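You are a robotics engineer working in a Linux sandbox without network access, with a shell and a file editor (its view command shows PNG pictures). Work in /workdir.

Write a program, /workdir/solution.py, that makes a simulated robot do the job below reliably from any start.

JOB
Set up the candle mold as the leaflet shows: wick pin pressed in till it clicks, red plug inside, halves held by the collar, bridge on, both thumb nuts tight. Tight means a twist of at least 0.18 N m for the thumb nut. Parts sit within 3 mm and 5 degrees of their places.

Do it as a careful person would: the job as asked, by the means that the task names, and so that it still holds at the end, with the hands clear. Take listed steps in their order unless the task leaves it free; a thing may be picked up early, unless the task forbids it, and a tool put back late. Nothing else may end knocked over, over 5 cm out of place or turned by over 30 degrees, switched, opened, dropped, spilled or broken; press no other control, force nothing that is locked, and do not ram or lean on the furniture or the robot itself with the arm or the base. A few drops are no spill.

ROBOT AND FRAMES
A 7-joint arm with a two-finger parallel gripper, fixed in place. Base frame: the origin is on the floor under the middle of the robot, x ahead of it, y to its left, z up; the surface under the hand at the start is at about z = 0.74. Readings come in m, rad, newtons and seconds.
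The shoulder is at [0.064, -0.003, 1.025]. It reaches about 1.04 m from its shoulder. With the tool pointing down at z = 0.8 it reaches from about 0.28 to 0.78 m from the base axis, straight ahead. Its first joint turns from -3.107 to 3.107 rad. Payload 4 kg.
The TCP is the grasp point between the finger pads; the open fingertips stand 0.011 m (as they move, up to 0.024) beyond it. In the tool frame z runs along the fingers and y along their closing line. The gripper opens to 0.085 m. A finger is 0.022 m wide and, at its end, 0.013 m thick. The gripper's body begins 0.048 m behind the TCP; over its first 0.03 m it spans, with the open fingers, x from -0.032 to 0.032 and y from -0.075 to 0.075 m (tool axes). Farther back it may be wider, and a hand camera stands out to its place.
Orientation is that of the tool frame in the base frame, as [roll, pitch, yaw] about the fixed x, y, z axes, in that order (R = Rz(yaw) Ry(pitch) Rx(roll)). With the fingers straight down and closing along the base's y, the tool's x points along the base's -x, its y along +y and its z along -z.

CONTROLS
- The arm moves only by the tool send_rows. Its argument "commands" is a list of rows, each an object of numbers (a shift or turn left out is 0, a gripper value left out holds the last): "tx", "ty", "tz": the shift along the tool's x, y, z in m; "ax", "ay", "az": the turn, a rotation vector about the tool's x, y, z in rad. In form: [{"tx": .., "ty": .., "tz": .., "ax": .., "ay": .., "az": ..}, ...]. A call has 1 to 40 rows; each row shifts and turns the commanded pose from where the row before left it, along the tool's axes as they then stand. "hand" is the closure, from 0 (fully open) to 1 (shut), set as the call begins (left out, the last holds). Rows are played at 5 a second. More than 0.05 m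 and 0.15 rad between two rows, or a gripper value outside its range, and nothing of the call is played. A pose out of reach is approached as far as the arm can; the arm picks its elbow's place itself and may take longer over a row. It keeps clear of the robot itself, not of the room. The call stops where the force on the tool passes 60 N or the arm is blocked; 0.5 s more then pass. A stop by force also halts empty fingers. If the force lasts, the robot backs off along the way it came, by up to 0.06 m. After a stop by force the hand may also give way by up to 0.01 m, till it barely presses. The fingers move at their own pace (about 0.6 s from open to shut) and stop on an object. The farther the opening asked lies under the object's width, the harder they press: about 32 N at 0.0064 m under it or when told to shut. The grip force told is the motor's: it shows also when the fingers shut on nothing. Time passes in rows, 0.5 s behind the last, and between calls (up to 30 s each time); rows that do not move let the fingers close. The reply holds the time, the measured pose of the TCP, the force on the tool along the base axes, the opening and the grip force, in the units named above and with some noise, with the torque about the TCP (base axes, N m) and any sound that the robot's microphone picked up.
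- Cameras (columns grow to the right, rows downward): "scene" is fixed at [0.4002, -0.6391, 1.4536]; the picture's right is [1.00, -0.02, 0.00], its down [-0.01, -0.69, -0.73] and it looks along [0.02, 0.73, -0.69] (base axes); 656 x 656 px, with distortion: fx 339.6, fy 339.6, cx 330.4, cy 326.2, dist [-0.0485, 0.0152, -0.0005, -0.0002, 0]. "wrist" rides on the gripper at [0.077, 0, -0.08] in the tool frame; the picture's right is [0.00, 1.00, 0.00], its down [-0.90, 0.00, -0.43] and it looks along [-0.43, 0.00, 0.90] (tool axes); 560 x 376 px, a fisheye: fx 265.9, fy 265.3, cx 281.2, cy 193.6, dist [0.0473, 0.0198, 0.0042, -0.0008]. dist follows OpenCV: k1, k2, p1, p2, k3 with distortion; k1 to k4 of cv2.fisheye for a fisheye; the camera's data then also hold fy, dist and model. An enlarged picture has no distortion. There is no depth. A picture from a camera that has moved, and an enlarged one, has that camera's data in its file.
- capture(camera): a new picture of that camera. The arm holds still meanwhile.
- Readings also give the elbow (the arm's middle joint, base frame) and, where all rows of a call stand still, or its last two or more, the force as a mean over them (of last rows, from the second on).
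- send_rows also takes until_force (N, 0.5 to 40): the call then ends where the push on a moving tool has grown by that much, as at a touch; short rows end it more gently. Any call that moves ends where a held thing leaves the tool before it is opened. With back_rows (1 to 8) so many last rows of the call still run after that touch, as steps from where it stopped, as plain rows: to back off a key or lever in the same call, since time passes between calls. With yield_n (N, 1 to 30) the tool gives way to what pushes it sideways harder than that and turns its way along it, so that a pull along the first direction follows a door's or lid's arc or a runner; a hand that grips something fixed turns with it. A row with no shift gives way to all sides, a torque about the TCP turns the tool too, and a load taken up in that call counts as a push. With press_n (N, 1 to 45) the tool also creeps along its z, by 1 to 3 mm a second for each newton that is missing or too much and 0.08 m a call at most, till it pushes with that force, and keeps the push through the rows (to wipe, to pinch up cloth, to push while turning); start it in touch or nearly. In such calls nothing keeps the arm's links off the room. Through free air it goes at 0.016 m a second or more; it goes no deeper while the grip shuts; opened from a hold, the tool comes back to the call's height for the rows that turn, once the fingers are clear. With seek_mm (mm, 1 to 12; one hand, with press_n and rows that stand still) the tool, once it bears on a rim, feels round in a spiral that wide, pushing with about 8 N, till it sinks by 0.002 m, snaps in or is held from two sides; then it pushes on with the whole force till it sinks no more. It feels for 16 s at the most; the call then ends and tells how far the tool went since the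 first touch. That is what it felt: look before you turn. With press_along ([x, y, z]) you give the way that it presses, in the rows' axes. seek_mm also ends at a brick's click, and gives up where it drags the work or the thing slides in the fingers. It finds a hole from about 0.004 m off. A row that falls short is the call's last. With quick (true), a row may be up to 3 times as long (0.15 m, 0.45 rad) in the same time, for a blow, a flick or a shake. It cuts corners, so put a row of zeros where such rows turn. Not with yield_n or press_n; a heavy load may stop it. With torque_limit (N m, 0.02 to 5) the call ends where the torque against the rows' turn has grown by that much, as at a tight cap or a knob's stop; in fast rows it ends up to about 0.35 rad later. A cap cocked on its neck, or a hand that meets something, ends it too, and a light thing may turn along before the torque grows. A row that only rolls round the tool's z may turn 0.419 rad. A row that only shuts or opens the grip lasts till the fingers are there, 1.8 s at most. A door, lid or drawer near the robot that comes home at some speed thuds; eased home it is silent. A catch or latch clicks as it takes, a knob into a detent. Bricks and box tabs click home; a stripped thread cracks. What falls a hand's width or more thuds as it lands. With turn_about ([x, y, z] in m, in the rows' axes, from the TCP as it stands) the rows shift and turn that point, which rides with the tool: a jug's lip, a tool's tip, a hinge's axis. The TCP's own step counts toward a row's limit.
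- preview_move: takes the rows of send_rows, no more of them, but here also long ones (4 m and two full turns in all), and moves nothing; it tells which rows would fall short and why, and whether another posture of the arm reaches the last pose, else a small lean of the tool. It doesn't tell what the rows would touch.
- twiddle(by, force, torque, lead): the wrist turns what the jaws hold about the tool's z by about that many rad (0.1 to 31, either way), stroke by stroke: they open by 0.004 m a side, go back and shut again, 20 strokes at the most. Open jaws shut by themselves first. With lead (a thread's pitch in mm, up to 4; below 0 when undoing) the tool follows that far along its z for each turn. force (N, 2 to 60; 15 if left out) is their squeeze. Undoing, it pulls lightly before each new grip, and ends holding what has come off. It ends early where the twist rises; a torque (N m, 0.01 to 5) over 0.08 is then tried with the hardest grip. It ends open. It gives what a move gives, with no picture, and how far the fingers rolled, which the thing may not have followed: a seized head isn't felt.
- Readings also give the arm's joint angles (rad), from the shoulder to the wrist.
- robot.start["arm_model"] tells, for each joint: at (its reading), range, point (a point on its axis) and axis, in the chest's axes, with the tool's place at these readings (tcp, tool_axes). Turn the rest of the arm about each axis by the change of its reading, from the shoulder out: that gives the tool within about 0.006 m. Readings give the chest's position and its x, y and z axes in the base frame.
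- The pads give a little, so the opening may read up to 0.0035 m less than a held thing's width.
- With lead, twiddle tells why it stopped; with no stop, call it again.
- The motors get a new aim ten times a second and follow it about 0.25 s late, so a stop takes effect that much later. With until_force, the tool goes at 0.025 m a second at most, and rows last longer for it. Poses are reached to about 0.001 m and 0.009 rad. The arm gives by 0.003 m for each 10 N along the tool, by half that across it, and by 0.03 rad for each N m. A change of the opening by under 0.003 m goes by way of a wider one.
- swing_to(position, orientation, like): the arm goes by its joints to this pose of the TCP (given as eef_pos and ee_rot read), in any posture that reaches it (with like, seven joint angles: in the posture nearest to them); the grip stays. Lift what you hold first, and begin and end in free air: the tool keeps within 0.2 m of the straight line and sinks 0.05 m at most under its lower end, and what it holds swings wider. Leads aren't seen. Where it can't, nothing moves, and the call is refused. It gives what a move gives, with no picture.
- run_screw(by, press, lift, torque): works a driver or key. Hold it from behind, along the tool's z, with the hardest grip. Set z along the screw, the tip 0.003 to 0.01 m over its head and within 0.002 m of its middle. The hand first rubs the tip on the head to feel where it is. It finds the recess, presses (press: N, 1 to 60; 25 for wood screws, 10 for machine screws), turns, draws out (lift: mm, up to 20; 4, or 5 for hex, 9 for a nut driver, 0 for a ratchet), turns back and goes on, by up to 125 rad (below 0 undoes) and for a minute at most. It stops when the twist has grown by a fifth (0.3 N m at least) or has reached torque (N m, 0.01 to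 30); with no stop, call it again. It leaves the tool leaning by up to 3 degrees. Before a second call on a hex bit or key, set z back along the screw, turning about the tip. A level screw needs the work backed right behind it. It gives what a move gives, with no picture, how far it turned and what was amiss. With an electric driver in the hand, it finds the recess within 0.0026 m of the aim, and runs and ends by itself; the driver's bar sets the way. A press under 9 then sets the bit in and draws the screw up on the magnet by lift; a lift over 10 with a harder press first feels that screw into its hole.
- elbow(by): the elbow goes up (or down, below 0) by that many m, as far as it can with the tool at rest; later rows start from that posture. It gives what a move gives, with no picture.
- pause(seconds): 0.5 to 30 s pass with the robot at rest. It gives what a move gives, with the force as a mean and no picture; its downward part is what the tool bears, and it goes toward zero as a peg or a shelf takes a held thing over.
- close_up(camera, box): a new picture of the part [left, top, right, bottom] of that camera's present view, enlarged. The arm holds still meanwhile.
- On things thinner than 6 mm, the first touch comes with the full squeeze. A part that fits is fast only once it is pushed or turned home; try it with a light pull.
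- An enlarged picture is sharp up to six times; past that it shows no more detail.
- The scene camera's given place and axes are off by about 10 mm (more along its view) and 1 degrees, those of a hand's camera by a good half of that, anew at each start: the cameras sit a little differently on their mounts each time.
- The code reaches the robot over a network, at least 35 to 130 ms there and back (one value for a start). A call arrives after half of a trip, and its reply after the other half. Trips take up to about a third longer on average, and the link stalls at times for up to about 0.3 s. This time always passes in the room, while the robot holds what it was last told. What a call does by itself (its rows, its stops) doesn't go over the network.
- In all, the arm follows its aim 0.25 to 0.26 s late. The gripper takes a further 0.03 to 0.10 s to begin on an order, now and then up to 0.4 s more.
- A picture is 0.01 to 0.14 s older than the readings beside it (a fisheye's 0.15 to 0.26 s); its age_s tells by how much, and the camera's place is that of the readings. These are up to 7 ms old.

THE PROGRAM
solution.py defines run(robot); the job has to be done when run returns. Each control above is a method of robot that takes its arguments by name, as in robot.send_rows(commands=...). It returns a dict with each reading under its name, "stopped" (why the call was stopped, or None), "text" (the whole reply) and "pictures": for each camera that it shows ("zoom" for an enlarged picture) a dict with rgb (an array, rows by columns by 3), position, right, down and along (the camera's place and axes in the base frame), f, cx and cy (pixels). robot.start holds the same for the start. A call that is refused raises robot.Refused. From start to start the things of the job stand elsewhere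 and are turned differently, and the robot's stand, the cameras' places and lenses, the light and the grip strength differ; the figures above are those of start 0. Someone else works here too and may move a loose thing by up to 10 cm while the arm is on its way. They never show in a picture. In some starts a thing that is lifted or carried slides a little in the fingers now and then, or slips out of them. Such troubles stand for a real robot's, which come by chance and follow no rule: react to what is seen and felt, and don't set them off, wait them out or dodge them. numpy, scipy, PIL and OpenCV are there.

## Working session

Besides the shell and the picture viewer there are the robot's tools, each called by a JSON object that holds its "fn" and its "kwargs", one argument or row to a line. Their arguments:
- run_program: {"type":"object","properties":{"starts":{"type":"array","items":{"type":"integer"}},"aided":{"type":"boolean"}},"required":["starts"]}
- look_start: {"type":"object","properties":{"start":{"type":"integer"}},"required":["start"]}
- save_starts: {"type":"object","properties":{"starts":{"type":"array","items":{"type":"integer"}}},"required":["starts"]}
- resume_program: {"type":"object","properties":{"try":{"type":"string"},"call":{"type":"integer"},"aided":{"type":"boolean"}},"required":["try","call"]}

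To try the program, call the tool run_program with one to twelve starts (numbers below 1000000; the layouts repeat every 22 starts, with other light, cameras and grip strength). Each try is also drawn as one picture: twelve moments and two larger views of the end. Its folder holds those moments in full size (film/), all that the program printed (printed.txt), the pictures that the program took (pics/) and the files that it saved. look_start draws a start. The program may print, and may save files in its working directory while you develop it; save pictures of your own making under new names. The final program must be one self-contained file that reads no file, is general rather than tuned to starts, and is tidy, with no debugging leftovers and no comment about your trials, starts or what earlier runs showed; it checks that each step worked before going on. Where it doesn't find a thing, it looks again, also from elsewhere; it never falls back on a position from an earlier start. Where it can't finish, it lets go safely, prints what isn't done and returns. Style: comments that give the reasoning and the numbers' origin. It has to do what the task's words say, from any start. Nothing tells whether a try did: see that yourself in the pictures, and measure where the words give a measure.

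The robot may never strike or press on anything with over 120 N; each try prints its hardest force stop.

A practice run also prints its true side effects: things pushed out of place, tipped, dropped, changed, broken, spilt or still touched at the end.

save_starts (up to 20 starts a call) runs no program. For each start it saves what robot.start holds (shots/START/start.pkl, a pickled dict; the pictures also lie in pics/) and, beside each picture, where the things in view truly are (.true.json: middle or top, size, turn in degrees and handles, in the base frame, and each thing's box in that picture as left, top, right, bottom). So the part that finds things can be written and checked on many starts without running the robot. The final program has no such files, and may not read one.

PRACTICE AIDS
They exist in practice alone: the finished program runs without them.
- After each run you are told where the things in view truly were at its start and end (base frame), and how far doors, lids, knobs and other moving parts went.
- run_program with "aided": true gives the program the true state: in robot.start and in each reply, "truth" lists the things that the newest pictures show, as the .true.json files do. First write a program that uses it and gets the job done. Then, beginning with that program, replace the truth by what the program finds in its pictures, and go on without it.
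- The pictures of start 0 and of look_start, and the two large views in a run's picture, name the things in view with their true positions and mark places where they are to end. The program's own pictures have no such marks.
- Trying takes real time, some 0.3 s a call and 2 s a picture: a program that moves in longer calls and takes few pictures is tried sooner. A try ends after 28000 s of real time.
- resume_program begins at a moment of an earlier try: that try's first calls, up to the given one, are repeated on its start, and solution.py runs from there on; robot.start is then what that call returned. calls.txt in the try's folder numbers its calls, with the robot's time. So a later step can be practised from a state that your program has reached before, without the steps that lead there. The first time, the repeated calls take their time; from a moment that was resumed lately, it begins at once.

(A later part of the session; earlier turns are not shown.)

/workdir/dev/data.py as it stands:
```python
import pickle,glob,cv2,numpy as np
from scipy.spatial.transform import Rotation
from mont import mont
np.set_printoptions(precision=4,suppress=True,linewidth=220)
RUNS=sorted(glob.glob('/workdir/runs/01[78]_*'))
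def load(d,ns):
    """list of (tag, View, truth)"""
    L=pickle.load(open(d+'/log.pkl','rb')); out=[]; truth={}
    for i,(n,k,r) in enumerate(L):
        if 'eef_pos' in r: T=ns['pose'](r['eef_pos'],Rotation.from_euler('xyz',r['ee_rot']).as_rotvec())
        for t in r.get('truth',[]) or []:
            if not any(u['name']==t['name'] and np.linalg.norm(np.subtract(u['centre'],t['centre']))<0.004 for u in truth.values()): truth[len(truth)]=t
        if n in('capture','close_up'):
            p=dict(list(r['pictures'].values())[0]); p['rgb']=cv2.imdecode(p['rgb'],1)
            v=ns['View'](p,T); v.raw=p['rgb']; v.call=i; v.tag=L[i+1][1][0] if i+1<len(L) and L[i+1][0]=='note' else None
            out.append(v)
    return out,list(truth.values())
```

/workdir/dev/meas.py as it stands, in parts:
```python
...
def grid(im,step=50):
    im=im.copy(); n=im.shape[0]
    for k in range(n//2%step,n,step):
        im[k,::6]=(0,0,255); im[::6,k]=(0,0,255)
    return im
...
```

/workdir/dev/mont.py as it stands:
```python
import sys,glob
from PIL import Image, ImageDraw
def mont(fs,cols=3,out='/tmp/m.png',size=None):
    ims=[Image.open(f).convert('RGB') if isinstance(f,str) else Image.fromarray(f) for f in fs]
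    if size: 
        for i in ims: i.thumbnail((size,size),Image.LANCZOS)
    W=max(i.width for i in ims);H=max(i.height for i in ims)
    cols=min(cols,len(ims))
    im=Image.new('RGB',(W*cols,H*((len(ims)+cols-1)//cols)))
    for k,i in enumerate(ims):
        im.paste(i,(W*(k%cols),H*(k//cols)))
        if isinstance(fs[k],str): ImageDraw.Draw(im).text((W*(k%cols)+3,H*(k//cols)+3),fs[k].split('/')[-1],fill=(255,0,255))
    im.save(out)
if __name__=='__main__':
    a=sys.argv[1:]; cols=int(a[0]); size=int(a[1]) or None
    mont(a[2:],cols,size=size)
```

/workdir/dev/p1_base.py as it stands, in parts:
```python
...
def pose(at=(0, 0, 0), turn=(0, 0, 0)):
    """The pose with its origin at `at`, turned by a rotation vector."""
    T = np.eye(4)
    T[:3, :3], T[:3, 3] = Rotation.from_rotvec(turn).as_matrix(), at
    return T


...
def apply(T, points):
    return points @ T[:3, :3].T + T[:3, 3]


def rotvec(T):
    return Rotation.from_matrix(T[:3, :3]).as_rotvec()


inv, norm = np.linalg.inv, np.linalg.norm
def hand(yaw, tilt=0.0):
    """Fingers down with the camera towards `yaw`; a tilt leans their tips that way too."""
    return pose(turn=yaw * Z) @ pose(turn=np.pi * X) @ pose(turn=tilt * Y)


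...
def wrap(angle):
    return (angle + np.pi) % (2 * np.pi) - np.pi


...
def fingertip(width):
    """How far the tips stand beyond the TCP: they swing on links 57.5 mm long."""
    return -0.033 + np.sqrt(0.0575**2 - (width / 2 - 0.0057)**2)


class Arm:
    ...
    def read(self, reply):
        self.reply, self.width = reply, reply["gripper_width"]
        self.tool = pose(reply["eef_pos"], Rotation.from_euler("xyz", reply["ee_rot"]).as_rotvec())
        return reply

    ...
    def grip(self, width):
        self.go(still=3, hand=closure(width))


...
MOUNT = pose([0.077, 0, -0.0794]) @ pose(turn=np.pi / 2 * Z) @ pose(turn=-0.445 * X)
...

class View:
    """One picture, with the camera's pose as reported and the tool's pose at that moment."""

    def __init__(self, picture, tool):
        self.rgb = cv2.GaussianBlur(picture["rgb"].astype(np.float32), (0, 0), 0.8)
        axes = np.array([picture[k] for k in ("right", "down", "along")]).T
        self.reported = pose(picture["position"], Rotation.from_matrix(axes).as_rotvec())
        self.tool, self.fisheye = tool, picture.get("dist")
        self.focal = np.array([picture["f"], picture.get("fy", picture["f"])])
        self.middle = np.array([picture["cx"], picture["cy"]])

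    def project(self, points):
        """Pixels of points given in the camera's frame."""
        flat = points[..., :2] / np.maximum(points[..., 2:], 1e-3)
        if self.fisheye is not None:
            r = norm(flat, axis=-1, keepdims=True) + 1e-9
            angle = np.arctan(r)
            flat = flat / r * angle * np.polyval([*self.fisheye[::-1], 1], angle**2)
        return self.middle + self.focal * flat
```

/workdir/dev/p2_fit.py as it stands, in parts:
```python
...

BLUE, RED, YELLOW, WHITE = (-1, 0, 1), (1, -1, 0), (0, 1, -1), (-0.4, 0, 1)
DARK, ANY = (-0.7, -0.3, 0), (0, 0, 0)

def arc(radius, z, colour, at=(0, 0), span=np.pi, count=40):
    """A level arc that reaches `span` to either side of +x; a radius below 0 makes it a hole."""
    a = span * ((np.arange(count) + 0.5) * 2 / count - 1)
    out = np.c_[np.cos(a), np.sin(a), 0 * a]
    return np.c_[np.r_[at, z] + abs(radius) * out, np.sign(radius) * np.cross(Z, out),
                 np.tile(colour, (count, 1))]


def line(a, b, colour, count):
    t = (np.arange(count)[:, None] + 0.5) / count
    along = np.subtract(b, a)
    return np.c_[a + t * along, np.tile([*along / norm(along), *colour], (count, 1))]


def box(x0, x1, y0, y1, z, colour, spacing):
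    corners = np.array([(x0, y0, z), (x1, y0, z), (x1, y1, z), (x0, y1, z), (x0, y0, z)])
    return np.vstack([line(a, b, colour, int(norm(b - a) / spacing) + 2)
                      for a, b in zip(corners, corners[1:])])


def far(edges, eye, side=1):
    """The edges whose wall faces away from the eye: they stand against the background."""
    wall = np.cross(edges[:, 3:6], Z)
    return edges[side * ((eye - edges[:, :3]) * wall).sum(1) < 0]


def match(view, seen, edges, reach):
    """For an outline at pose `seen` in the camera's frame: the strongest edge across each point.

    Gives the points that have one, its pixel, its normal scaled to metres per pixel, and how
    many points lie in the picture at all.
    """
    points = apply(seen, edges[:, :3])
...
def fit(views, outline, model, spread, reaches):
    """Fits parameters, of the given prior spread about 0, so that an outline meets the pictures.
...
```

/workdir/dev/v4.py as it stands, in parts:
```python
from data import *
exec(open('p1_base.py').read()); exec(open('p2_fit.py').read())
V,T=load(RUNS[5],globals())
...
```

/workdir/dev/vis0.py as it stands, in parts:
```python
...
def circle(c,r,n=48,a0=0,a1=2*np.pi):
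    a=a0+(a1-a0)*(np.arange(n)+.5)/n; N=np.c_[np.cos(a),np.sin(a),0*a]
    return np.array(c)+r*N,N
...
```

View /tmp/m.png

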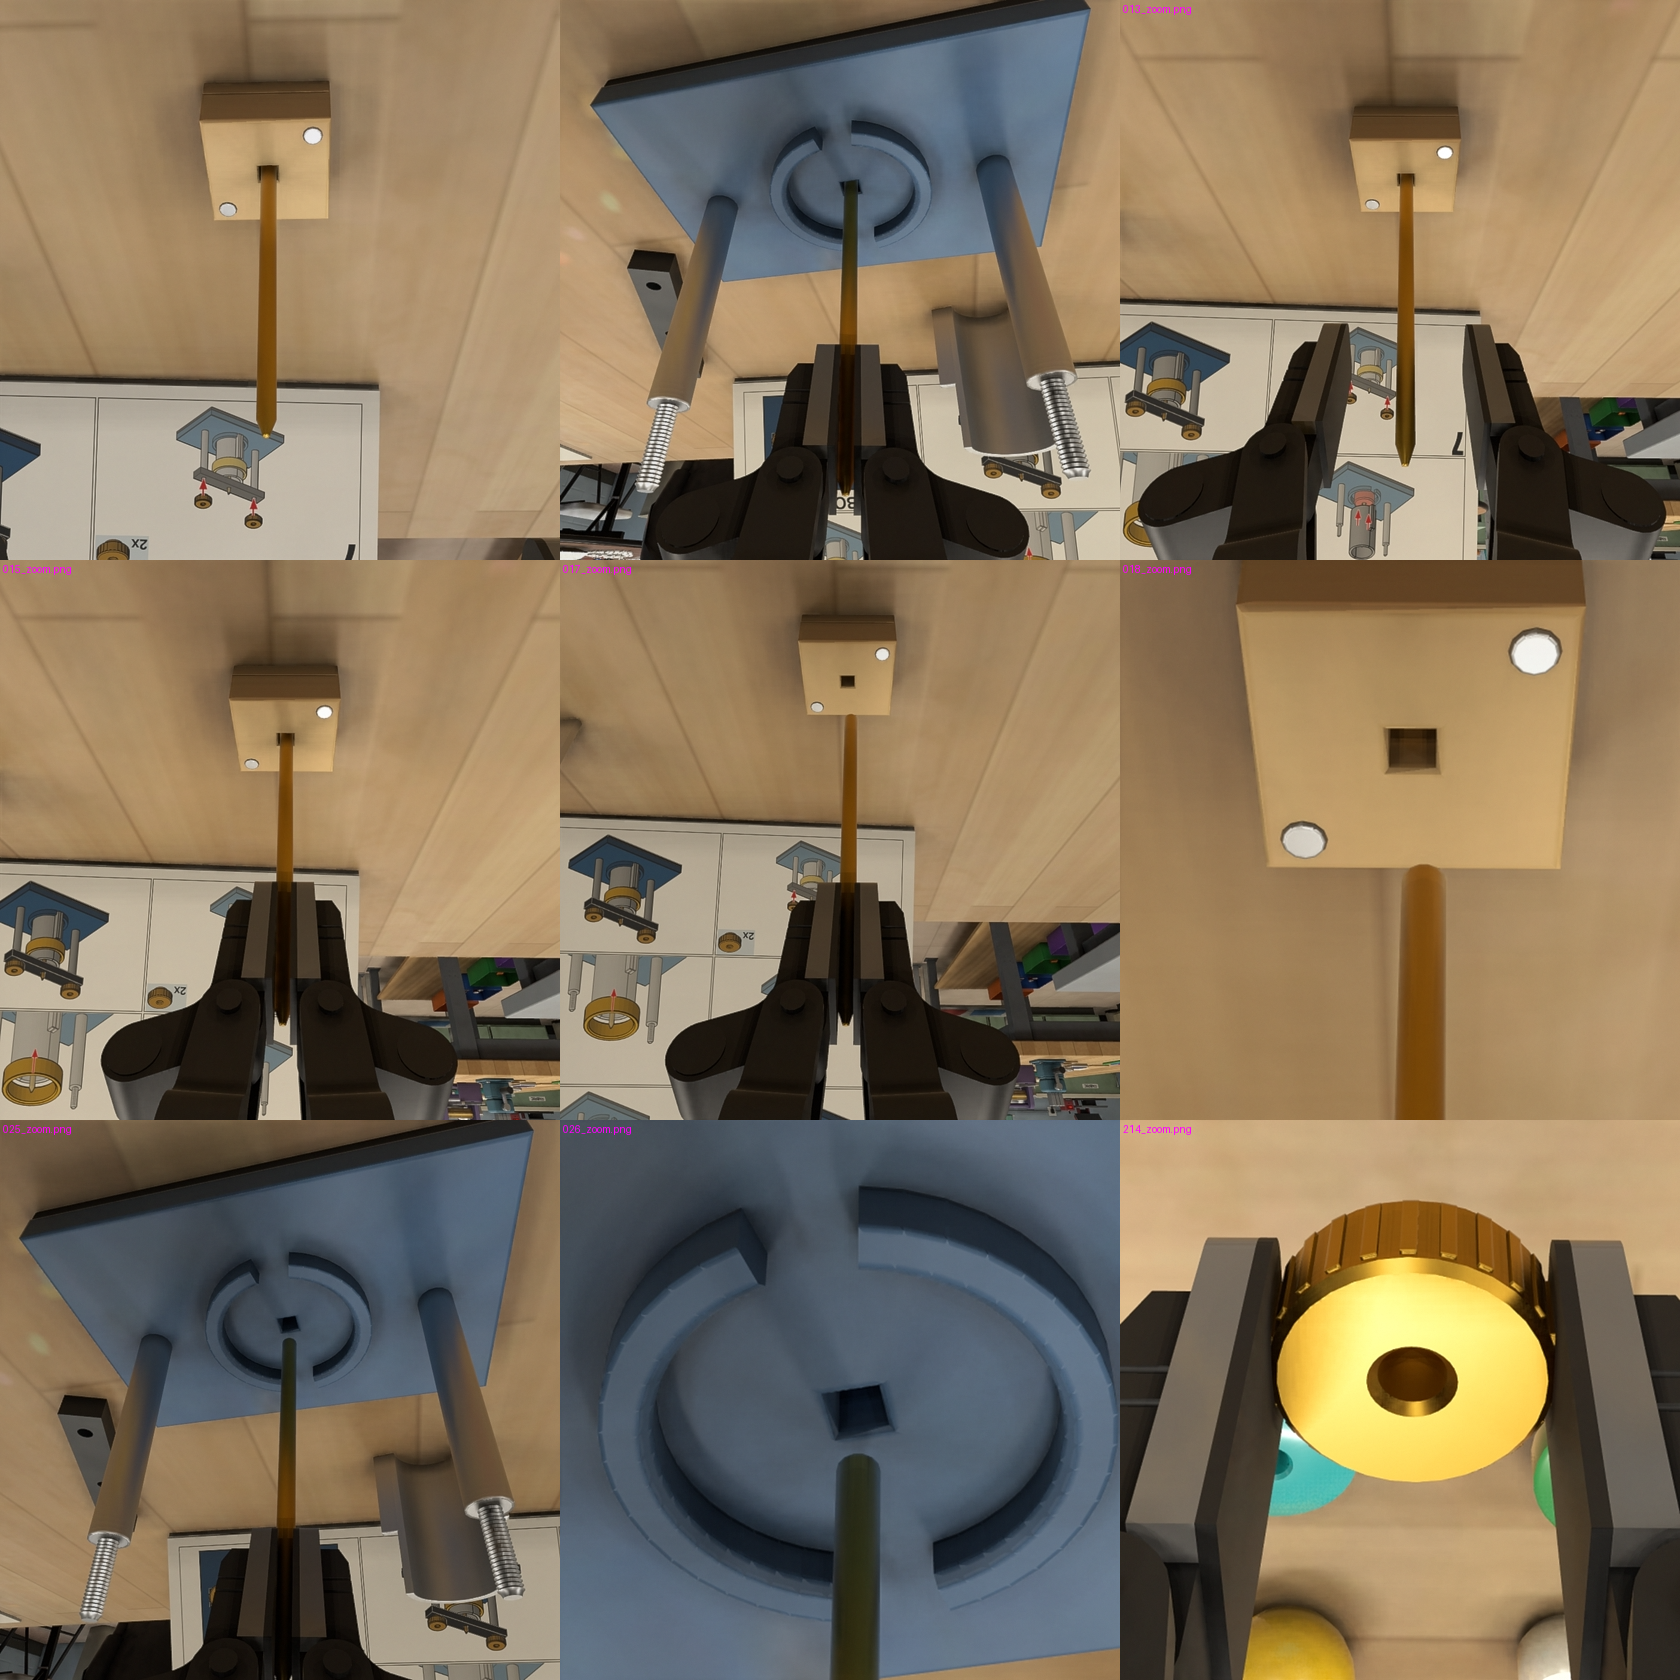

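```bash
cd /workdir/dev; python3 - <<'E'
s=open('p1_base.py').read()
a=s.index('class View:'); b=s.index('    def project')
s=s[:a]+'''class View:
    """One picture of the hand's camera, with the tool's pose at that moment."""

    def __init__(self, picture, tool):
        self.rgb = cv2.GaussianBlur(picture["rgb"].astype(np.float32), (0, 0), 0.8)
        self.tool, self.fisheye = tool, picture.get("dist")
        self.focal = np.array([picture["f"], picture.get("fy", picture["f"])])
        self.middle = np.array([picture["cx"], picture["cy"]])

'''+s[b:]
open('p1_base.py','w').write(s)
s=open('p2_fit.py').read()
s=s.replace('''BLUE, RED, YELLOW, WHITE = (-1, 0, 1), (1, -1, 0), (0, 1, -1), (-0.4, 0, 1)
DARK, ANY = (-0.7, -0.3, 0), (0, 0, 0)''','''BLUE, RED, YELLOW, WHITE = (-1, 0, 1), (1, -1, 0), (0, 1.3, -1.3), (-0.4, 0, 1)
BRASS, DARK, ANY = (0.3, 0, -1), (-0.7, -0.3, 0), (0, 0, 0)''')
s=s.replace('''def far(edges, eye, side=1):
    """The edges whose wall faces away from the eye: they stand against the background."""
    wall = np.cross(edges[:, 3:6], Z)
    return edges[side * ((eye - edges[:, :3]) * wall).sum(1) < 0]
''','''def far(edges, eye, side=1):
    """The top edges whose wall faces away from the eye: they stand against the background."""
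    wall = np.cross(edges[:, 3:6], Z)
    return edges[side * ((eye - edges[:, :3]) * wall).sum(1) < 0]


def prism(top, bottom, eye):
    """The silhouette of upright walls: their top on the far side, their bottom on the near."""
    low = top.copy()
    low[:, 2] = bottom
    return np.vstack([far(top, eye), far(low, eye, -1)])
''')
open('p2_fit.py','w').write(s)
E
cat > p3_parts.py <<'E'


# ---------------------------------------------------------------- the parts
# Sizes are measured on enlarged pictures and by the fingers. A part's frame lies in the middle
# of its underside, the foot's on top of its plate with the posts along y.

PLATE, POST, SHOULDERS, STUDS = 0.0155, 0.052, 0.080, 0.1025
PIN_LENGTH, PIN_DEPTH = 0.115, 0.011
ALL_ROUND = np.radians(np.arange(0, 360, 10))


class Foot:
    name, height, size = "foot", STUDS, 0.22
    marks = box(-0.05, 0.05, -0.075, 0.075, 0, BLUE, 0.004)
    studs = np.vstack([arc(radius, z, ANY, (0, y), count=14) for y in (-POST, POST)
                       for radius, z in ((0.002, STUDS), (0.0056, SHOULDERS))])
    tops = np.vstack([marks, studs])
    turns = np.radians(np.arange(-90, 90, 4))

    def plate(eye):
        return far(Foot.marks, eye)

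    def outline(eye):
        return np.vstack([Foot.plate(eye), Foot.studs])


class Pin:
    name, height, size, turns = "wick pin", PIN_LENGTH, 0.15, [0]
    marks = tops = np.vstack([arc(0.0025, z, BRASS, count=12) for z in np.linspace(0.03, 0.105, 5)])

    def sides(eye, low, high):
        side = np.cross(Z, eye) / norm(eye[:2]) * 0.0025
        return np.vstack([line(side + high * Z, side + low * Z, BRASS, 30),
                          line(low * Z - side, high * Z - side, BRASS, 30)])

    def outline(eye):
        return Pin.sides(eye, 0.018, 0.107)

    def held(eye):
        return np.vstack([Pin.sides(eye, 0.002, 0.07), far(arc(0.0025, 0.0005, BRASS), eye, -1)])


class Plug:
    name, height, size, turns = "red plug", 0.018, 0.07, [0]
    marks = tops = arc(0.0184, 0.0154, RED, count=60)

    def outline(eye):
        return np.vstack([prism(Plug.marks, 0.001, eye), far(arc(-0.0031, 0.0165, ANY, count=16), eye)])


class Half:
    """Its x points from the middle of the round to the apex of the wall."""
    name, height, size, turns = "mold half", 0.080, 0.12, ALL_ROUND
    marks = np.vstack([arc(radius, 0.080, WHITE, span=1.53) for radius in (0.0228, -0.0192)])
    tops = np.vstack([marks, box(0.0005, 0.0035, 0.0235, 0.0306, 0.0473, WHITE, 0.002),
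                      box(0.0005, 0.0035, -0.0306, -0.0235, 0.0473, WHITE, 0.002),
                      line((0.0004, 0.0226, 0.080), (0.0004, 0.0194, 0.080), WHITE, 5),
                      line((0.0004, -0.0194, 0.080), (0.0004, -0.0226, 0.080), WHITE, 5)])

    def outline(eye):
        return Half.tops


class Collar:
    name, height, size, turns = "collar", 0.018, 0.09, [0]
    marks = tops = np.vstack([arc(0.029, 0.0175, YELLOW, count=60), arc(-0.0235, 0.0165, YELLOW)])

    def outline(eye):
        return prism(Collar.marks, 0.001, eye)


class Bridge:
    name, height, size, turns = "bridge", 0.012, 0.18, Foot.turns
    marks = tops = box(-0.066, 0.066, -0.01, 0.01, 0.0115, DARK, 0.004)
    holes = np.vstack([arc(-0.0035, 0.012, ANY, (x, 0), count=12) for x in (-POST, 0, POST)])

    def outline(eye):
        return np.vstack([prism(Bridge.marks, 0.0005, eye), Bridge.holes])


class Nut:
    name, height, size, turns = "thumb nut", 0.016, 0.06, [0]
    # The top mirrors the lamps, at times to white; the dark hole tells it from the beads.
    marks = tops = np.vstack([arc(0.0135, 0.013, YELLOW), arc(0.003, 0.014, DARK, count=12)])

    def outline(eye):
        return np.vstack([arc(0.01295, 0.016, ANY), arc(-0.00437, 0.016, ANY, count=20)])
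E
cat > t6.py <<'E'
from data import *
import sys,time
for f in('p1_base','p2_fit','p3_parts'): exec(open(f+'.py').read())
K={'mold plug':Plug,'mold half':Half,'mold collar':Collar,'wick bridge':Bridge,'thumb nut':Nut,'wick pin':Pin}
def draw(v,seen,E):
    im=v.raw.copy(); k=2; im=cv2.resize(im,None,fx=k,fy=k)
    for p in v.project(apply(seen,E[:,:3])): cv2.circle(im,tuple(np.rint((p+.5)*k-.5).astype(int)),2,(0,255,0),-1)
    return im
rng=np.random.default_rng(0); out={k:[] for k in K}; ims={k:[] for k in K}
for d in RUNS:
  if d.endswith('25'): continue
  V,T=load(d,globals()); C=[v for v in V if v.tag=='calib']; F=np.array([t['centre'] for t in T if t['name']=='mold foot'][0]); F[2]=0.756
  FT=pose(F+[0.008,-0.008,0]); M=MOUNT
  for o,re in ((Foot.plate,[.025,.012,.005,.002]),(Foot.outline,[.002,.0012,.0008,.0006])):
    x,s=fit(C,o,lambda x,v: inv(v.tool@M@pose(x[4:7],x[7:]))@FT@pose(x[:3],x[3]*Z),[.02,.02,.003,.1]+[.008]*3+[.012]*3,re)
    FT=FT@pose(x[:3],x[3]*Z); M=M@pose(x[4:7],x[7:])
  print(d[14:],'%.2f'%s,((FT[:3,3]-F)*1e3).round(1),(x[3]*1e3).round(1)); table=FT[2,3]-PLATE
  for t in T:
    if t['name'] not in K: continue
    k=K[t['name']]; a=np.radians(t['yaw']); c=np.array([*t['centre'][:2],table+(0.006 if k is Pin else 0)])
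    if k is Half: c[:2]-=0.0115*np.array([np.cos(a),np.sin(a)])
    W=[v for v in V if v.tag==t['name']]
    if k is not Pin: W=[min(W,key=lambda v:norm(v.project(apply(inv(v.tool@M),c+k.height*Z))-280))]
    P0=pose(c+[*rng.uniform(-.003,.003,2),0],(a+(rng.uniform(-.1,.1)*(k is Half)+rng.uniform(-.04,.04)*(k is Bridge)))*Z)
    sp=[.005,.005,0,.04*(k is Pin),.04*(k is Pin),.1*(len(k.turns)>1)]
    x,s=fit(W,k.outline,lambda x,v: inv(v.tool@M)@P0@pose(x[:3],x[3:]),sp,[.007,.003,.0015,.0008])
    P=P0@pose(x[:3],x[3:]); e=apply(P,np.array([0,0,0.0575*(k is Pin)]))-c
    y,s2=fit(W,k.outline,lambda x,v: inv(v.tool@M)@P@pose(x[:3],x[3:]),[.004,.004,.004,.05,.05,sp[5]],[.0015,.0008])
    out[t['name']].append([s,*e[:2]*1e3,np.degrees(wrap(np.arctan2(P[1,0],P[0,0])-a)),np.degrees(norm(x[3:5])),s2,norm(y[:2])*1e3,y[2]*1e3,np.degrees(norm(y[3:5]))])
    seen=inv(W[-1].tool@M)@P; ims[t['name']].append(draw(W[-1],seen,k.outline(inv(seen)[:3,3])))
np.set_printoptions(precision=2)
for k,o in out.items():
    o=np.array(o); print(k,'\n min',o.min(0),'\n med',np.median(o,0),'\n max',o.max(0))
mont([ims[k][np.argmin(np.array(out[k])[:,0])] for k in K],3,size=600)
E
python3 t6.py
```

```text
017_start1 0.77 [ 0.2 -0.2 -0.9] -5.4
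017_start12 0.87 [ 0.1 -0.3 -0.5] 5.4
017_start4 0.87 [ 0.  -0.2 -0.4] -3.2
017_start7 0.76 [ 0.  -0.1 -0.3] -4.6
018_start22 0.83 [ 0.1 -0.3 -0.8] -8.5
018_start24 0.87 [ 0.1 -0.3 -0.6] -2.0
018_start27 0.88 [ 0.1 -0.2 -0.7] 2.2
018_start28 0.83 [-0.1 -0.1 -0.1] -4.5
018_start30 0.86 [ 0.1 -0.2 -0.7] 2.7
018_start31 0.91 [ 0.1 -0.4 -0.7] -6.1
018_start32 0.77 [-0.1 -0.4 -0.2] 3.1
018_start33 0.90 [ 0.  -0.  -0.7] -0.2
018_start35 0.87 [-0.1 -0.3 -0.6] 1.6
018_start36 0.84 [ 0.  -0.4 -0.3] 4.3
018_start37 0.89 [-0.1 -0.3 -0.1] 2.9
mold plug 
 min [ 0.94 -0.64 -0.75  0.    0.    0.96  0.02  0.2   0.22] 
 med [ 0.99 -0.18 -0.27  0.    0.    0.99  0.08  0.42  0.38] 
 max [1.   0.58 0.23 0.   0.   1.   0.19 0.71 0.52]
mold half 
 min [ 0.8  -0.44 -0.8  -0.44  0.    0.81  0.18 -1.24  0.04] 
 med [ 0.87 -0.04 -0.03  0.11  0.    0.89  0.64 -0.65  0.37] 
 max [ 0.94  0.61  0.76  0.61  0.    0.98  1.57 -0.24  0.92]
mold collar 
 min [ 0.9  -0.39 -0.64  0.    0.    0.93  0.1  -0.56  0.65] 
 med [ 0.94  0.03 -0.23  0.    0.    0.95  0.2  -0.27  0.79] 
 max [0.97 0.52 0.49 0.   0.   0.98 0.25 0.03 0.87]
wick bridge 
 min [ 0.57 -0.74 -0.32 -0.84  0.    0.69  0.19  0.41  0.64] 
 med [ 0.91 -0.06  0.05 -0.08  0.    0.89  0.41  0.87  1.4 ] 
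 max [1.   0.95 0.5  0.52 0.   0.93 1.36 3.14 3.4 ]
thumb nut 
 min [ 0.82 -0.76 -0.72  0.    0.    0.8   0.08  0.1   0.03] 
 med [ 1.   -0.11 -0.19  0.    0.    1.    0.21  0.63  0.13] 
 max [1.   0.5  0.62 0.   0.   1.   0.93 1.12 3.93]
wick pin 
 min [  0.03 -12.06 -12.21  -0.01   0.14   0.03   0.01  -0.     0.01] 
 med [ 0.48  0.95 -0.58  0.01  1.69  0.48  0.18  0.    0.1 ] 
 max [ 0.5  29.12  4.99  0.02  2.86  0.52  3.29  0.04  3.3 ]
```

View /tmp/m.png

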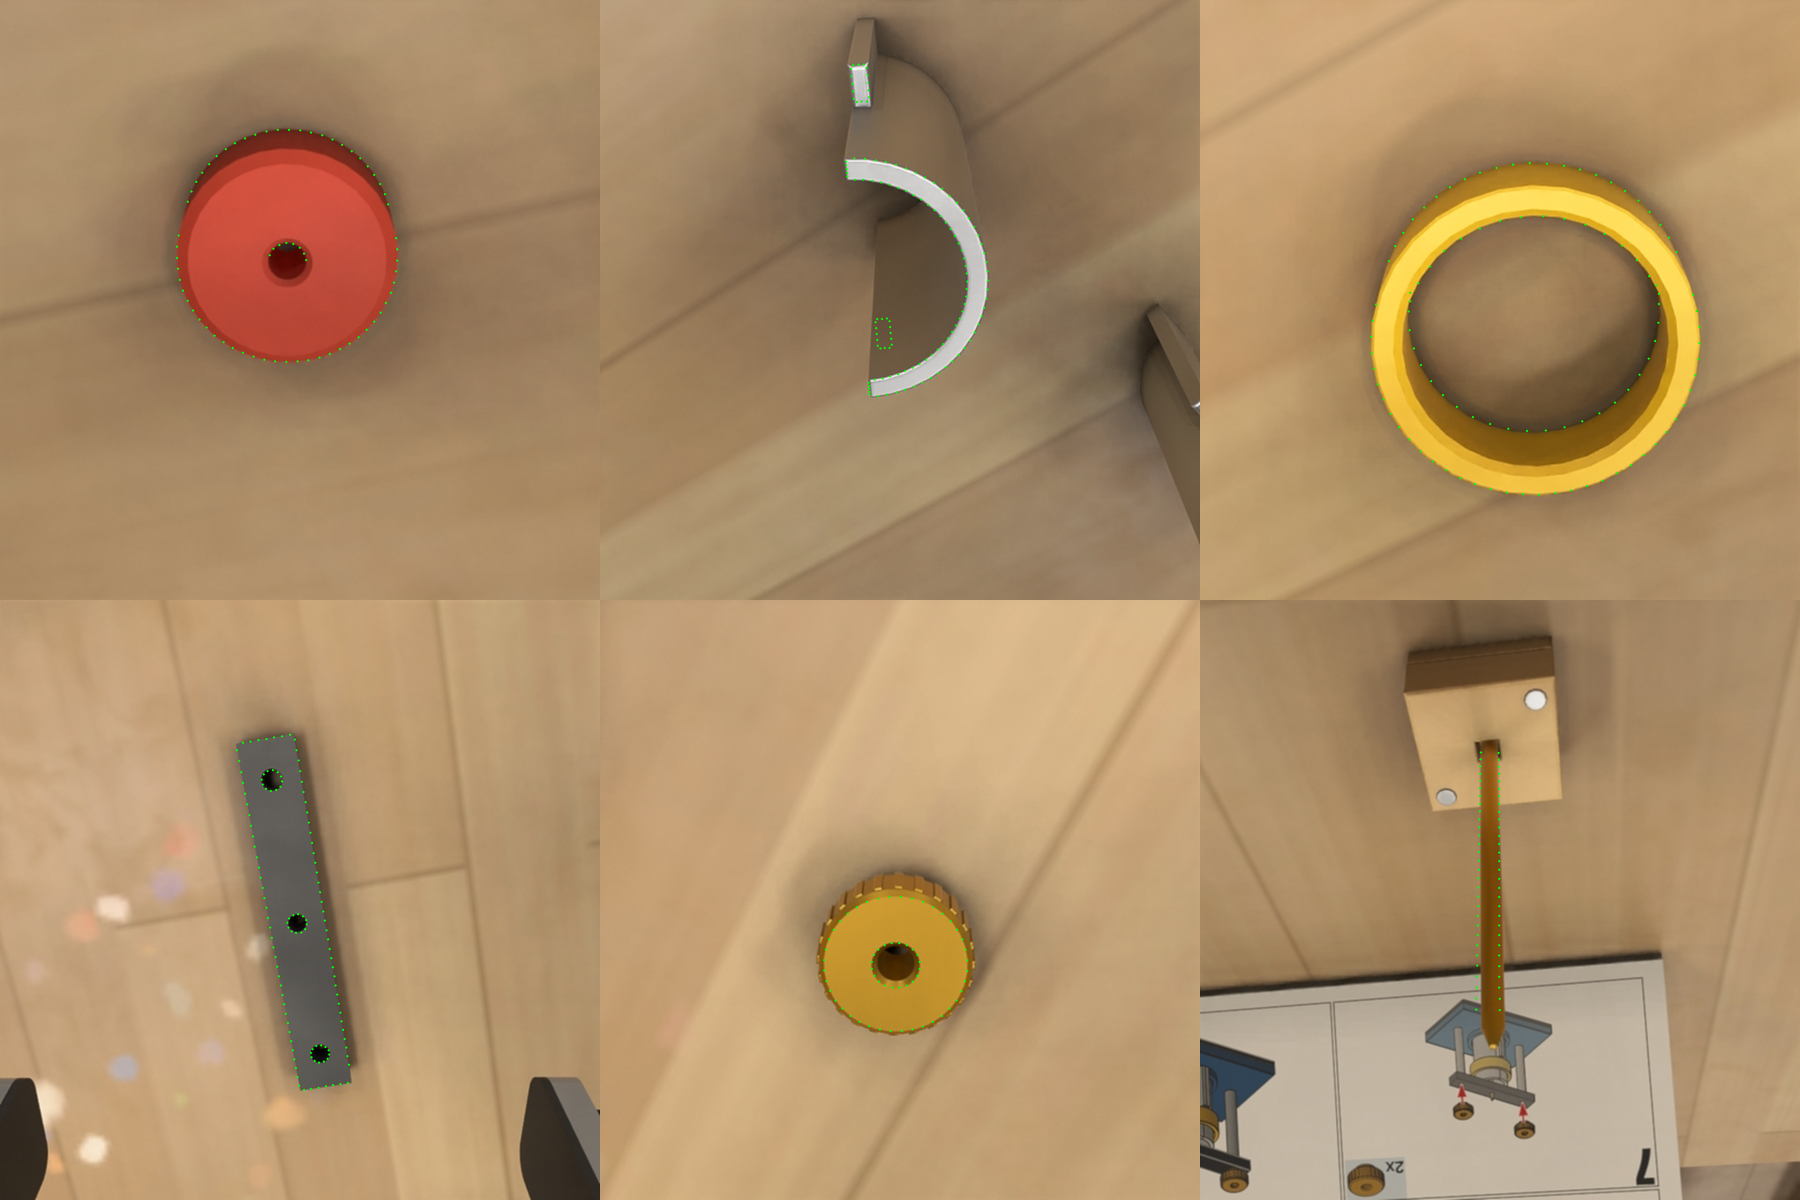

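```bash
cd /workdir/dev; cat > p3_parts.py <<'E'


# ---------------------------------------------------------------- the parts
# Sizes are measured on enlarged pictures and by the fingers. A part's frame lies in the middle
# of its underside, the foot's on top of its plate with the posts along y.
#   marks: the edges to search for       outline(eye): those to measure by      tops: to keep off
#   turns: the yaws to search in         alike: the turns that leave it the same
#   size: of a picture that holds it     grips: see Grip

PLATE, POST, SHOULDERS, STUDS = 0.0155, 0.052, 0.080, 0.1025
PIN_DEPTH = 0.011
ROUND = np.radians(np.arange(0, 360, 10))

# The fingers close along y turned by `yaw`, about the point `at`, their lowest corner at its
# height. They come in `opening` apart and read `width` when shut.
Grip = namedtuple("Grip", "at width opening yaw tilt", defaults=(0.0, 0.0))


class Foot:
    name, height, size = "foot", STUDS, 0.22
    turns = np.radians(np.arange(-90, 90, 4))
    marks = box(-0.05, 0.05, -0.075, 0.075, 0, BLUE, 0.004)
    studs = np.vstack([arc(radius, z, ANY, (0, y), count=14) for y in (-POST, POST)
                       for radius, z in ((0.002, STUDS), (0.0056, SHOULDERS))])
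    tops = np.vstack([marks, studs])

    def plate(eye):
        return far(Foot.marks, eye)

    def outline(eye):
        return np.vstack([Foot.plate(eye), Foot.studs])


class Pin:
    name, height, size, turns, alike = "wick pin", 0.115, 0.15, [0], ROUND
    marks = tops = np.vstack([arc(0.0025, z, BRASS, count=12) for z in np.linspace(0.03, 0.105, 5)])
    # Tilted, the hand reaches farther and its camera sees the pin from the side.
    grips = [Grip((0, 0, 0.078), 0.005, 0.03, tilt=tilt) for tilt in (-0.5, -0.65)]

    def sides(eye, low, high):
        side = np.cross(Z, eye) / norm(eye[:2]) * 0.0025
        return np.vstack([line(side + low * Z, side + high * Z, BRASS, 30),
                          line(high * Z - side, low * Z - side, BRASS, 30)])

    def outline(eye):
        return Pin.sides(eye, 0.018, 0.107)

    def lower_end(eye):
        return np.vstack([Pin.sides(eye, 0.002, 0.07), far(arc(0.0025, 0.0005, BRASS), eye, -1)])

    def upper_end(eye):
        return Pin.sides(eye, 0.07, 0.107)


class Plug:
    name, height, size, turns, alike = "red plug", 0.018, 0.07, [0], ROUND
    marks = tops = arc(0.0184, 0.0154, RED, count=60)
    grips = [Grip((0, 0, 0.007), 0.037, 0.055)]

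    def outline(eye):
        return np.vstack([prism(Plug.marks, 0.001, eye), far(arc(-0.0031, 0.0165, ANY, count=16), eye)])


class Half:
    """Its x points from the middle of the round to the apex of the wall."""
    name, height, size, turns, alike = "mold half", 0.080, 0.12, ROUND, [0]
    marks = np.vstack([arc(radius, 0.080, WHITE, span=1.53) for radius in (0.0228, -0.0192)])
    tops = np.vstack([marks, box(0.0005, 0.0035, 0.0235, 0.0306, 0.0473, WHITE, 0.002),
                      box(0.0005, 0.0035, -0.0306, -0.0235, 0.0473, WHITE, 0.002),
                      line((0.0004, 0.0226, 0.080), (0.0004, 0.0194, 0.080), WHITE, 5),
                      line((0.0004, -0.0194, 0.080), (0.0004, -0.0226, 0.080), WHITE, 5)])
    # Above the flanges, and half a finger behind the split, so the fingers pass the other half.
    grips = [Grip((0.0115, 0, 0.056), 0.0457, 0.062, yaw) for yaw in (0, np.pi)]
    # Pinches of the wall, for a half that stands so that the hand can't lean over it otherwise.
    pinches = [Grip((0.017 * np.cos(a), 0.017 * np.sin(a), 0.060), 0.009, 0.028, a + side)
               for a in (-0.6, -0.3, 0, 0.3, 0.6) for side in (-np.pi / 2, np.pi / 2)]

    def outline(eye):
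        return Half.tops


class Collar:
    name, height, size, turns, alike = "collar", 0.018, 0.09, [0], ROUND
    marks = tops = np.vstack([arc(0.029, 0.0175, YELLOW, count=60), arc(-0.0235, 0.0165, YELLOW)])
    grips = [Grip((0, 0, 0.005), 0.058, 0.074)]

    def outline(eye):
        return prism(Collar.marks, 0.001, eye)


class Bridge:
    name, height, size, turns, alike = "bridge", 0.012, 0.18, Foot.turns, [0, np.pi]
    marks = tops = box(-0.066, 0.066, -0.01, 0.01, 0.0115, DARK, 0.004)
    holes = np.vstack([arc(-0.0035, 0.012, ANY, (x, 0), count=12) for x in (-POST, 0, POST)])
    grips = [Grip((0, 0, 0.003), 0.020, 0.036)]

    def outline(eye):
        return np.vstack([prism(Bridge.marks, 0.0005, eye), Bridge.holes])


class Nut:
    name, height, size, turns, alike = "thumb nut", 0.016, 0.06, [0], ROUND
    # The top mirrors the lamps, at times to white; the dark hole tells it from the beads.
    marks = tops = np.vstack([arc(0.0135, 0.013, YELLOW), arc(0.003, 0.014, DARK, count=12)])
    grips = [Grip((0, 0, 0.0055), 0.0278, 0.044)]

    def outline(eye):
        return np.vstack([arc(0.01295, 0.016, ANY), arc(-0.00437, 0.016, ANY, count=20)])


def gripping(part, grip):
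    """The tool's pose for a grip on the part at this pose: the pads' middle 8 mm from their tips."""
    height = 0.008 * np.cos(grip.tilt) + 0.011 * abs(np.sin(grip.tilt))
    return (part @ pose(grip.at + height * Z) @ hand(grip.yaw, grip.tilt)
            @ pose((0.008 - fingertip(grip.width)) * Z))


def clearance(tool, width, tops):
    """The room that the hand has, coming straight down to a pose between things with these tops."""
    tops = tops[norm(tops - tool[:3, 3], axis=1) < 0.2]
    points = apply(inv(tool), (tops - np.arange(0, 0.12, 0.01)[:, None, None] * Z).reshape(-1, 3))
    points[:, 1] = abs(points[:, 1])
    side, tip = width / 2, fingertip(width)
    blocks = [((-0.011, side, tip - 0.037), (0.011, side + 0.016, tip)),    # finger
              ((-0.02, -1, -0.06), (0.02, side + 0.034, tip - 0.037)),       # its links
              ((-0.038, -1, -0.2), (0.038, 0.075, -0.045)),                  # body
              ((-0.06, -1, -0.2), (0.095, 0.03, -0.065))]                    # plug and camera
    return min(np.maximum(low - points, points - high).max(1).min(initial=1) for low, high in blocks)
E
cat > p4_eyes.py <<'E'


# ---------------------------------------------------------------- looking

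CELL = 0.0015       # of the maps: about a pixel of a wide picture from 0.33 m
FOUND = 0.45        # a part scores 0.55 to 0.9; beads, drawings and other parts mostly below 0.4


def plane(middle, half):
    """A grid of points (x, y) that reaches `half` to either side of the middle."""
    return np.dstack(np.meshgrid(*[np.arange(m - h, m + h, CELL) for m, h in zip(middle, half)]))


class Eyes:
    """The hand's camera, and what its pictures tell."""

    def __init__(self, arm):
        self.arm, self.mount = arm, MOUNT
        self.lens = self.wide()

    def wide(self):
        return View(self.arm.robot.capture(camera="wrist")["pictures"]["wrist"], self.arm.tool)

    def zoom(self, point, size):
        """An enlarged picture of about that size round a point; six times is the sharpest."""
        seen = apply(inv(self.arm.tool @ self.mount), point)
        frame = np.array(self.lens.rgb.shape[1::-1])
        half = np.clip(self.lens.focal[0] * size / norm(seen) / 2, frame[0] / 12, frame[1] / 2 - 1)
        middle = np.clip(self.lens.project(seen), half, frame - half)
        reply = self.arm.robot.close_up(
            camera="wrist", box=[int(edge) for edge in (*(middle - half), *(middle + half))])
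        return View(reply["pictures"]["zoom"], self.arm.tool)

    def measure(self, views, outline, guess, spread, reach, pivot=0.0):
        """The pose near a guess at which an outline fits, and the share of it that does.

        The spread is that of the shifts and turns along the guess's axes, about a point `pivot`
        up its z. Edges are first looked for within `reach`.
        """
        def moved(x):
            return guess @ pose(pivot * Z + x[:3], x[3:]) @ pose(-pivot * Z)

        x, share = fit(views, outline, lambda x, view: inv(view.tool @ self.mount) @ moved(x),
                       spread, np.geomspace(reach, 0.0007, 4))
        return moved(x), share

    def calibrate(self, views, foot):
        """Finds how the camera sits on the hand from views of the foot from all round."""
        spread = [0.02, 0.02, 0.003, 0.1] + [0.008] * 3 + [0.012] * 3
        for outline, reaches in ((Foot.plate, (0.025, 0.012, 0.005, 0.002)),
                                 (Foot.outline, (0.002, 0.0012, 0.0008, 0.0006))):
            x, share = fit(views, outline, lambda x, view: inv(
                view.tool @ self.mount @ pose(x[4:7], x[7:])) @ foot @ pose(x[:3], x[3] * Z),
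                spread, reaches)
            foot, self.mount = foot @ pose(x[:3], x[3] * Z), self.mount @ pose(x[4:7], x[7:])
        return foot, share

    def chart(self, views, grid, z, colour):
        """From 0 to 1, how well wide pictures agree that the plane at z has this colour.

        Colours count as ratios to the table's, which takes out the light and the camera's cast.
        What lies above or below the plane falls elsewhere in each picture and fades.
        """
        total, count = np.zeros((2, *grid.shape[:2]), np.float32)
        points = np.dstack([grid, np.full(grid.shape[:2], z)])
        for view in views:
            tone = np.log(view.rgb + 10)
            tone -= np.median(tone[:240, 140:420], axis=(0, 1))
            tone = tone @ np.float32(colour) if any(colour) else 1.5 * norm(np.diff(tone), axis=2)
            pixel = view.project(apply(inv(view.tool @ self.mount), points)).astype(np.float32)
            u, v = pixel[..., 0], pixel[..., 1]
            # The open fingers fill the picture from row 235 down, but for the gap between them.
            clear = (abs(u - 280) < 276) & (v > 3) & (v < np.where(abs(u - 280) < 60, 315, 235))
            total += clear * cv2.remap(np.clip(tone / 0.4, 0, 1), pixel, None, cv2.INTER_LINEAR)
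            count += clear
        return (total / (count + 0.1))**2

    def search(self, views, kind, grid, z, count):
        """Up to `count` poses at height z where a kind's marks have their colour inside alone."""
        marks = kind.marks
        layers, layer_of = np.unique(marks[:, [2, 6, 7, 8]], axis=0, return_inverse=True)
        pad = int(norm(marks[:, :2], axis=1).max() / CELL) + 6
        maps = [np.pad(self.chart(views, grid, z + layer[0], layer[1:]), pad) for layer in layers]
        at, inward = marks[:, 0] + 1j * marks[:, 1], 1j * (marks[:, 3] + 1j * marks[:, 4])
        # Each of the four sides has to show in each colour, so their scores are multiplied.
        quarter = np.rint(np.angle(inward) * 2 / np.pi) % 4
        group_of = np.unique(np.c_[quarter, marks[:, 6:]], axis=0, return_inverse=True)[1]
        rows, columns = grid.shape[:2]
        scores = []
        for yaw in kind.turns:
            sums = np.zeros((group_of.max() + 1, rows, columns), np.float32)
            for depth, tally in ((0.0018, np.add), (-0.005, np.subtract)):
                probes = (at + depth * inward) * np.exp(1j * yaw) / CELL
                for probe, group, layer in zip(probes, group_of, layer_of):
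                    r, c = round(probe.imag) + pad, round(probe.real) + pad
                    tally(sums[group], maps[layer][r:r + rows, c:c + columns], out=sums[group])
            sums /= np.bincount(group_of)[:, None, None]
            scores.append(np.exp(np.log(np.maximum(sums, 0.02)).mean(0)))
        best, turn, found = np.max(scores, 0), np.argmax(scores, 0), []
        while len(found) < count and best.max() > FOUND:
            cell = np.unravel_index(best.argmax(), best.shape)
            note("search", kind.name, best.max(), grid[cell])  # dev
            found.append(pose((*grid[cell], z), kind.turns[turn[cell]] * Z))
            best[norm(grid - grid[cell], axis=2) < 0.025] = 0
        return found

    def clutter(self, views, grid, table):
        """The tops of whatever isn't coloured like the table and is wider than a spot of paint."""
        solid = (self.chart(views, grid, table + 0.015, ANY) > 0.6).astype(np.uint8)
        solid = cv2.morphologyEx(solid, cv2.MORPH_OPEN, np.ones((9, 9), np.uint8))
        cells = grid[::4, ::4][solid[::4, ::4] > 0]
        return np.c_[cells, np.full(len(cells), table + 0.03)]
E
cat > t7.py <<'E'
from data import *
import sys,time
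from collections import namedtuple
def note(*a): pass
for f in('p1_base','p2_fit','p3_parts','p4_eyes'): exec(open(f+'.py').read())
ims=[]
for d in RUNS:
  if d.endswith('25'): continue
  V,T=load(d,globals()); C=[v for v in V if v.tag=='calib']; F=np.array([t['centre'] for t in T if t['name']=='mold foot'][0]); F[2]=0.756
  e=Eyes.__new__(Eyes); e.mount=MOUNT
  t0=time.time(); f=e.search([v for v in V if v.tag=='first'],Foot,plane((0.65,0),(0.35,0.65)),0.7555,1)
  FT,s=e.calibrate(C,f[0]); table=FT[2,3]-PLATE
  S=[v for v in V if v.tag in('survey',)]; g=plane((0.65,FT[1,3]),(0.33,0.5))
  p=e.search(S,Pin,g,table+0.006,1)[0]
  P,s2=e.measure([v for v in V if v.tag=='wick pin'],Pin.outline,p,[.005,.005,0,.04,.04,0],0.007,0.06)
  tp=[t for t in T if t['name']=='wick pin'][0]
  print(d[14:],((f[0][:3,3]-F)*1e3).round(1),'%.2f'%s,((FT[:3,3]-F)*1e3).round(1),'pin %.2f'%s2,((apply(P,0.0575*Z)-tp['centre'])*1e3).round(1),np.degrees(rotvec(P)).round(1),tp['tilt'],'%.1fs'%(time.time()-t0))
  if len(ims)<6:
    c=e.clutter(S,g,table); im=(np.dstack([e.chart(S,g,table+.015,ANY)]*3)*255).astype(np.uint8).copy()
    for q in c: cv2.circle(im,tuple(np.rint((q[:2]-g[0,0])/CELL).astype(int)),1,(255,0,0),-1)
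    ims.append(np.ascontiguousarray(im.transpose(1,0,2)[::-1,::-1]))
mont(ims,3)
E
python3 t7.py
```

```text
017_start1 [-4.  -2.5 -0.5] 0.77 [ 0.2 -0.2 -0.9] pin 0.46 [-7.9 -1.2 -0.9] [-1.1 -1.9  0. ] 2 9.7s
017_start12 [-1.   5.  -0.5] 0.87 [ 0.1 -0.3 -0.5] pin 0.99 [ 0.4 -0.5 -0.5] [-0.9 -1.6  0. ] 2 7.4s
017_start4 [-15.5  -0.5  -0.5] 0.87 [ 0.  -0.2 -0.4] pin 0.46 [ 3.5 -0.8 -0.4] [-0.8 -0.7  0. ] 2 6.6s
017_start7 [ 3.5  3.5 -0.5] 0.77 [ 0.  -0.1 -0.2] pin 0.97 [-1.1 -0.3 -0.2] [-0.9 -1.6  0. ] 2 6.8s
018_start22 [ 0.   0.5 -0.5] 0.82 [ 0.1 -0.3 -0.8] pin 0.99 [ 3.  -0.7 -0.8] [-1.1 -3.   0. ] 2 5.5s
018_start24 [ 0.5  3.  -0.5] 0.87 [ 0.1 -0.3 -0.6] pin 1.00 [ 4.2 -0.9 -0.6] [-1.  -2.5  0. ] 2 9.1s
018_start27 [10.5  8.  -0.5] 0.88 [ 0.1 -0.2 -0.7] pin 0.94 [ 0.2 -0.3 -0.7] [-0.8 -0.7  0. ] 2 14.1s
018_start28 [ 6.5 -1.  -0.5] 0.83 [-0.1 -0.1 -0.1] pin 0.97 [ 0.5 -0.5 -0.1] [-1.  -1.7  0. ] 2 13.6s
018_start30 [-1.5  4.5 -0.5] 0.86 [ 0.1 -0.2 -0.7] pin 1.00 [ 1.2 -0.5 -0.7] [-1. -2.  0.] 2 13.4s
018_start31 [-3.  -0.  -0.5] 0.90 [ 0.1 -0.4 -0.7] pin 0.99 [-0.1 -0.6 -0.7] [-0.9 -2.6  0. ] 2 11.3s
018_start32 [-7.  -8.  -0.5] 0.77 [-0.1 -0.3 -0.2] pin 0.97 [-1.  -0.4 -0.2] [-0.9 -1.5  0. ] 2 7.1s
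018_start33 [ 6.5 -1.  -0.5] 0.90 [ 0.  -0.  -0.7] pin 0.97 [ 0.1  0.1 -0.7] [-0.9 -1.7  0. ] 2 7.0s
018_start35 [-5.5  4.  -0.5] 0.87 [-0.1 -0.3 -0.6] pin 0.97 [-1.   0.1 -0.6] [-0.9 -1.8  0. ] 2 8.1s
018_start36 [ 3.5 -4.  -0.5] 0.84 [ 0.  -0.4 -0.3] pin 0.97 [-0.7 -0.3 -0.3] [-0.6 -1.2  0. ] 2 6.1s
018_start37 [ 1.5  2.5 -0.5] 0.90 [-0.1 -0.3 -0.1] pin 1.00 [ 1.3 -0.7 -0.1] [-0.8 -1.6  0. ] 2 6.4s
```

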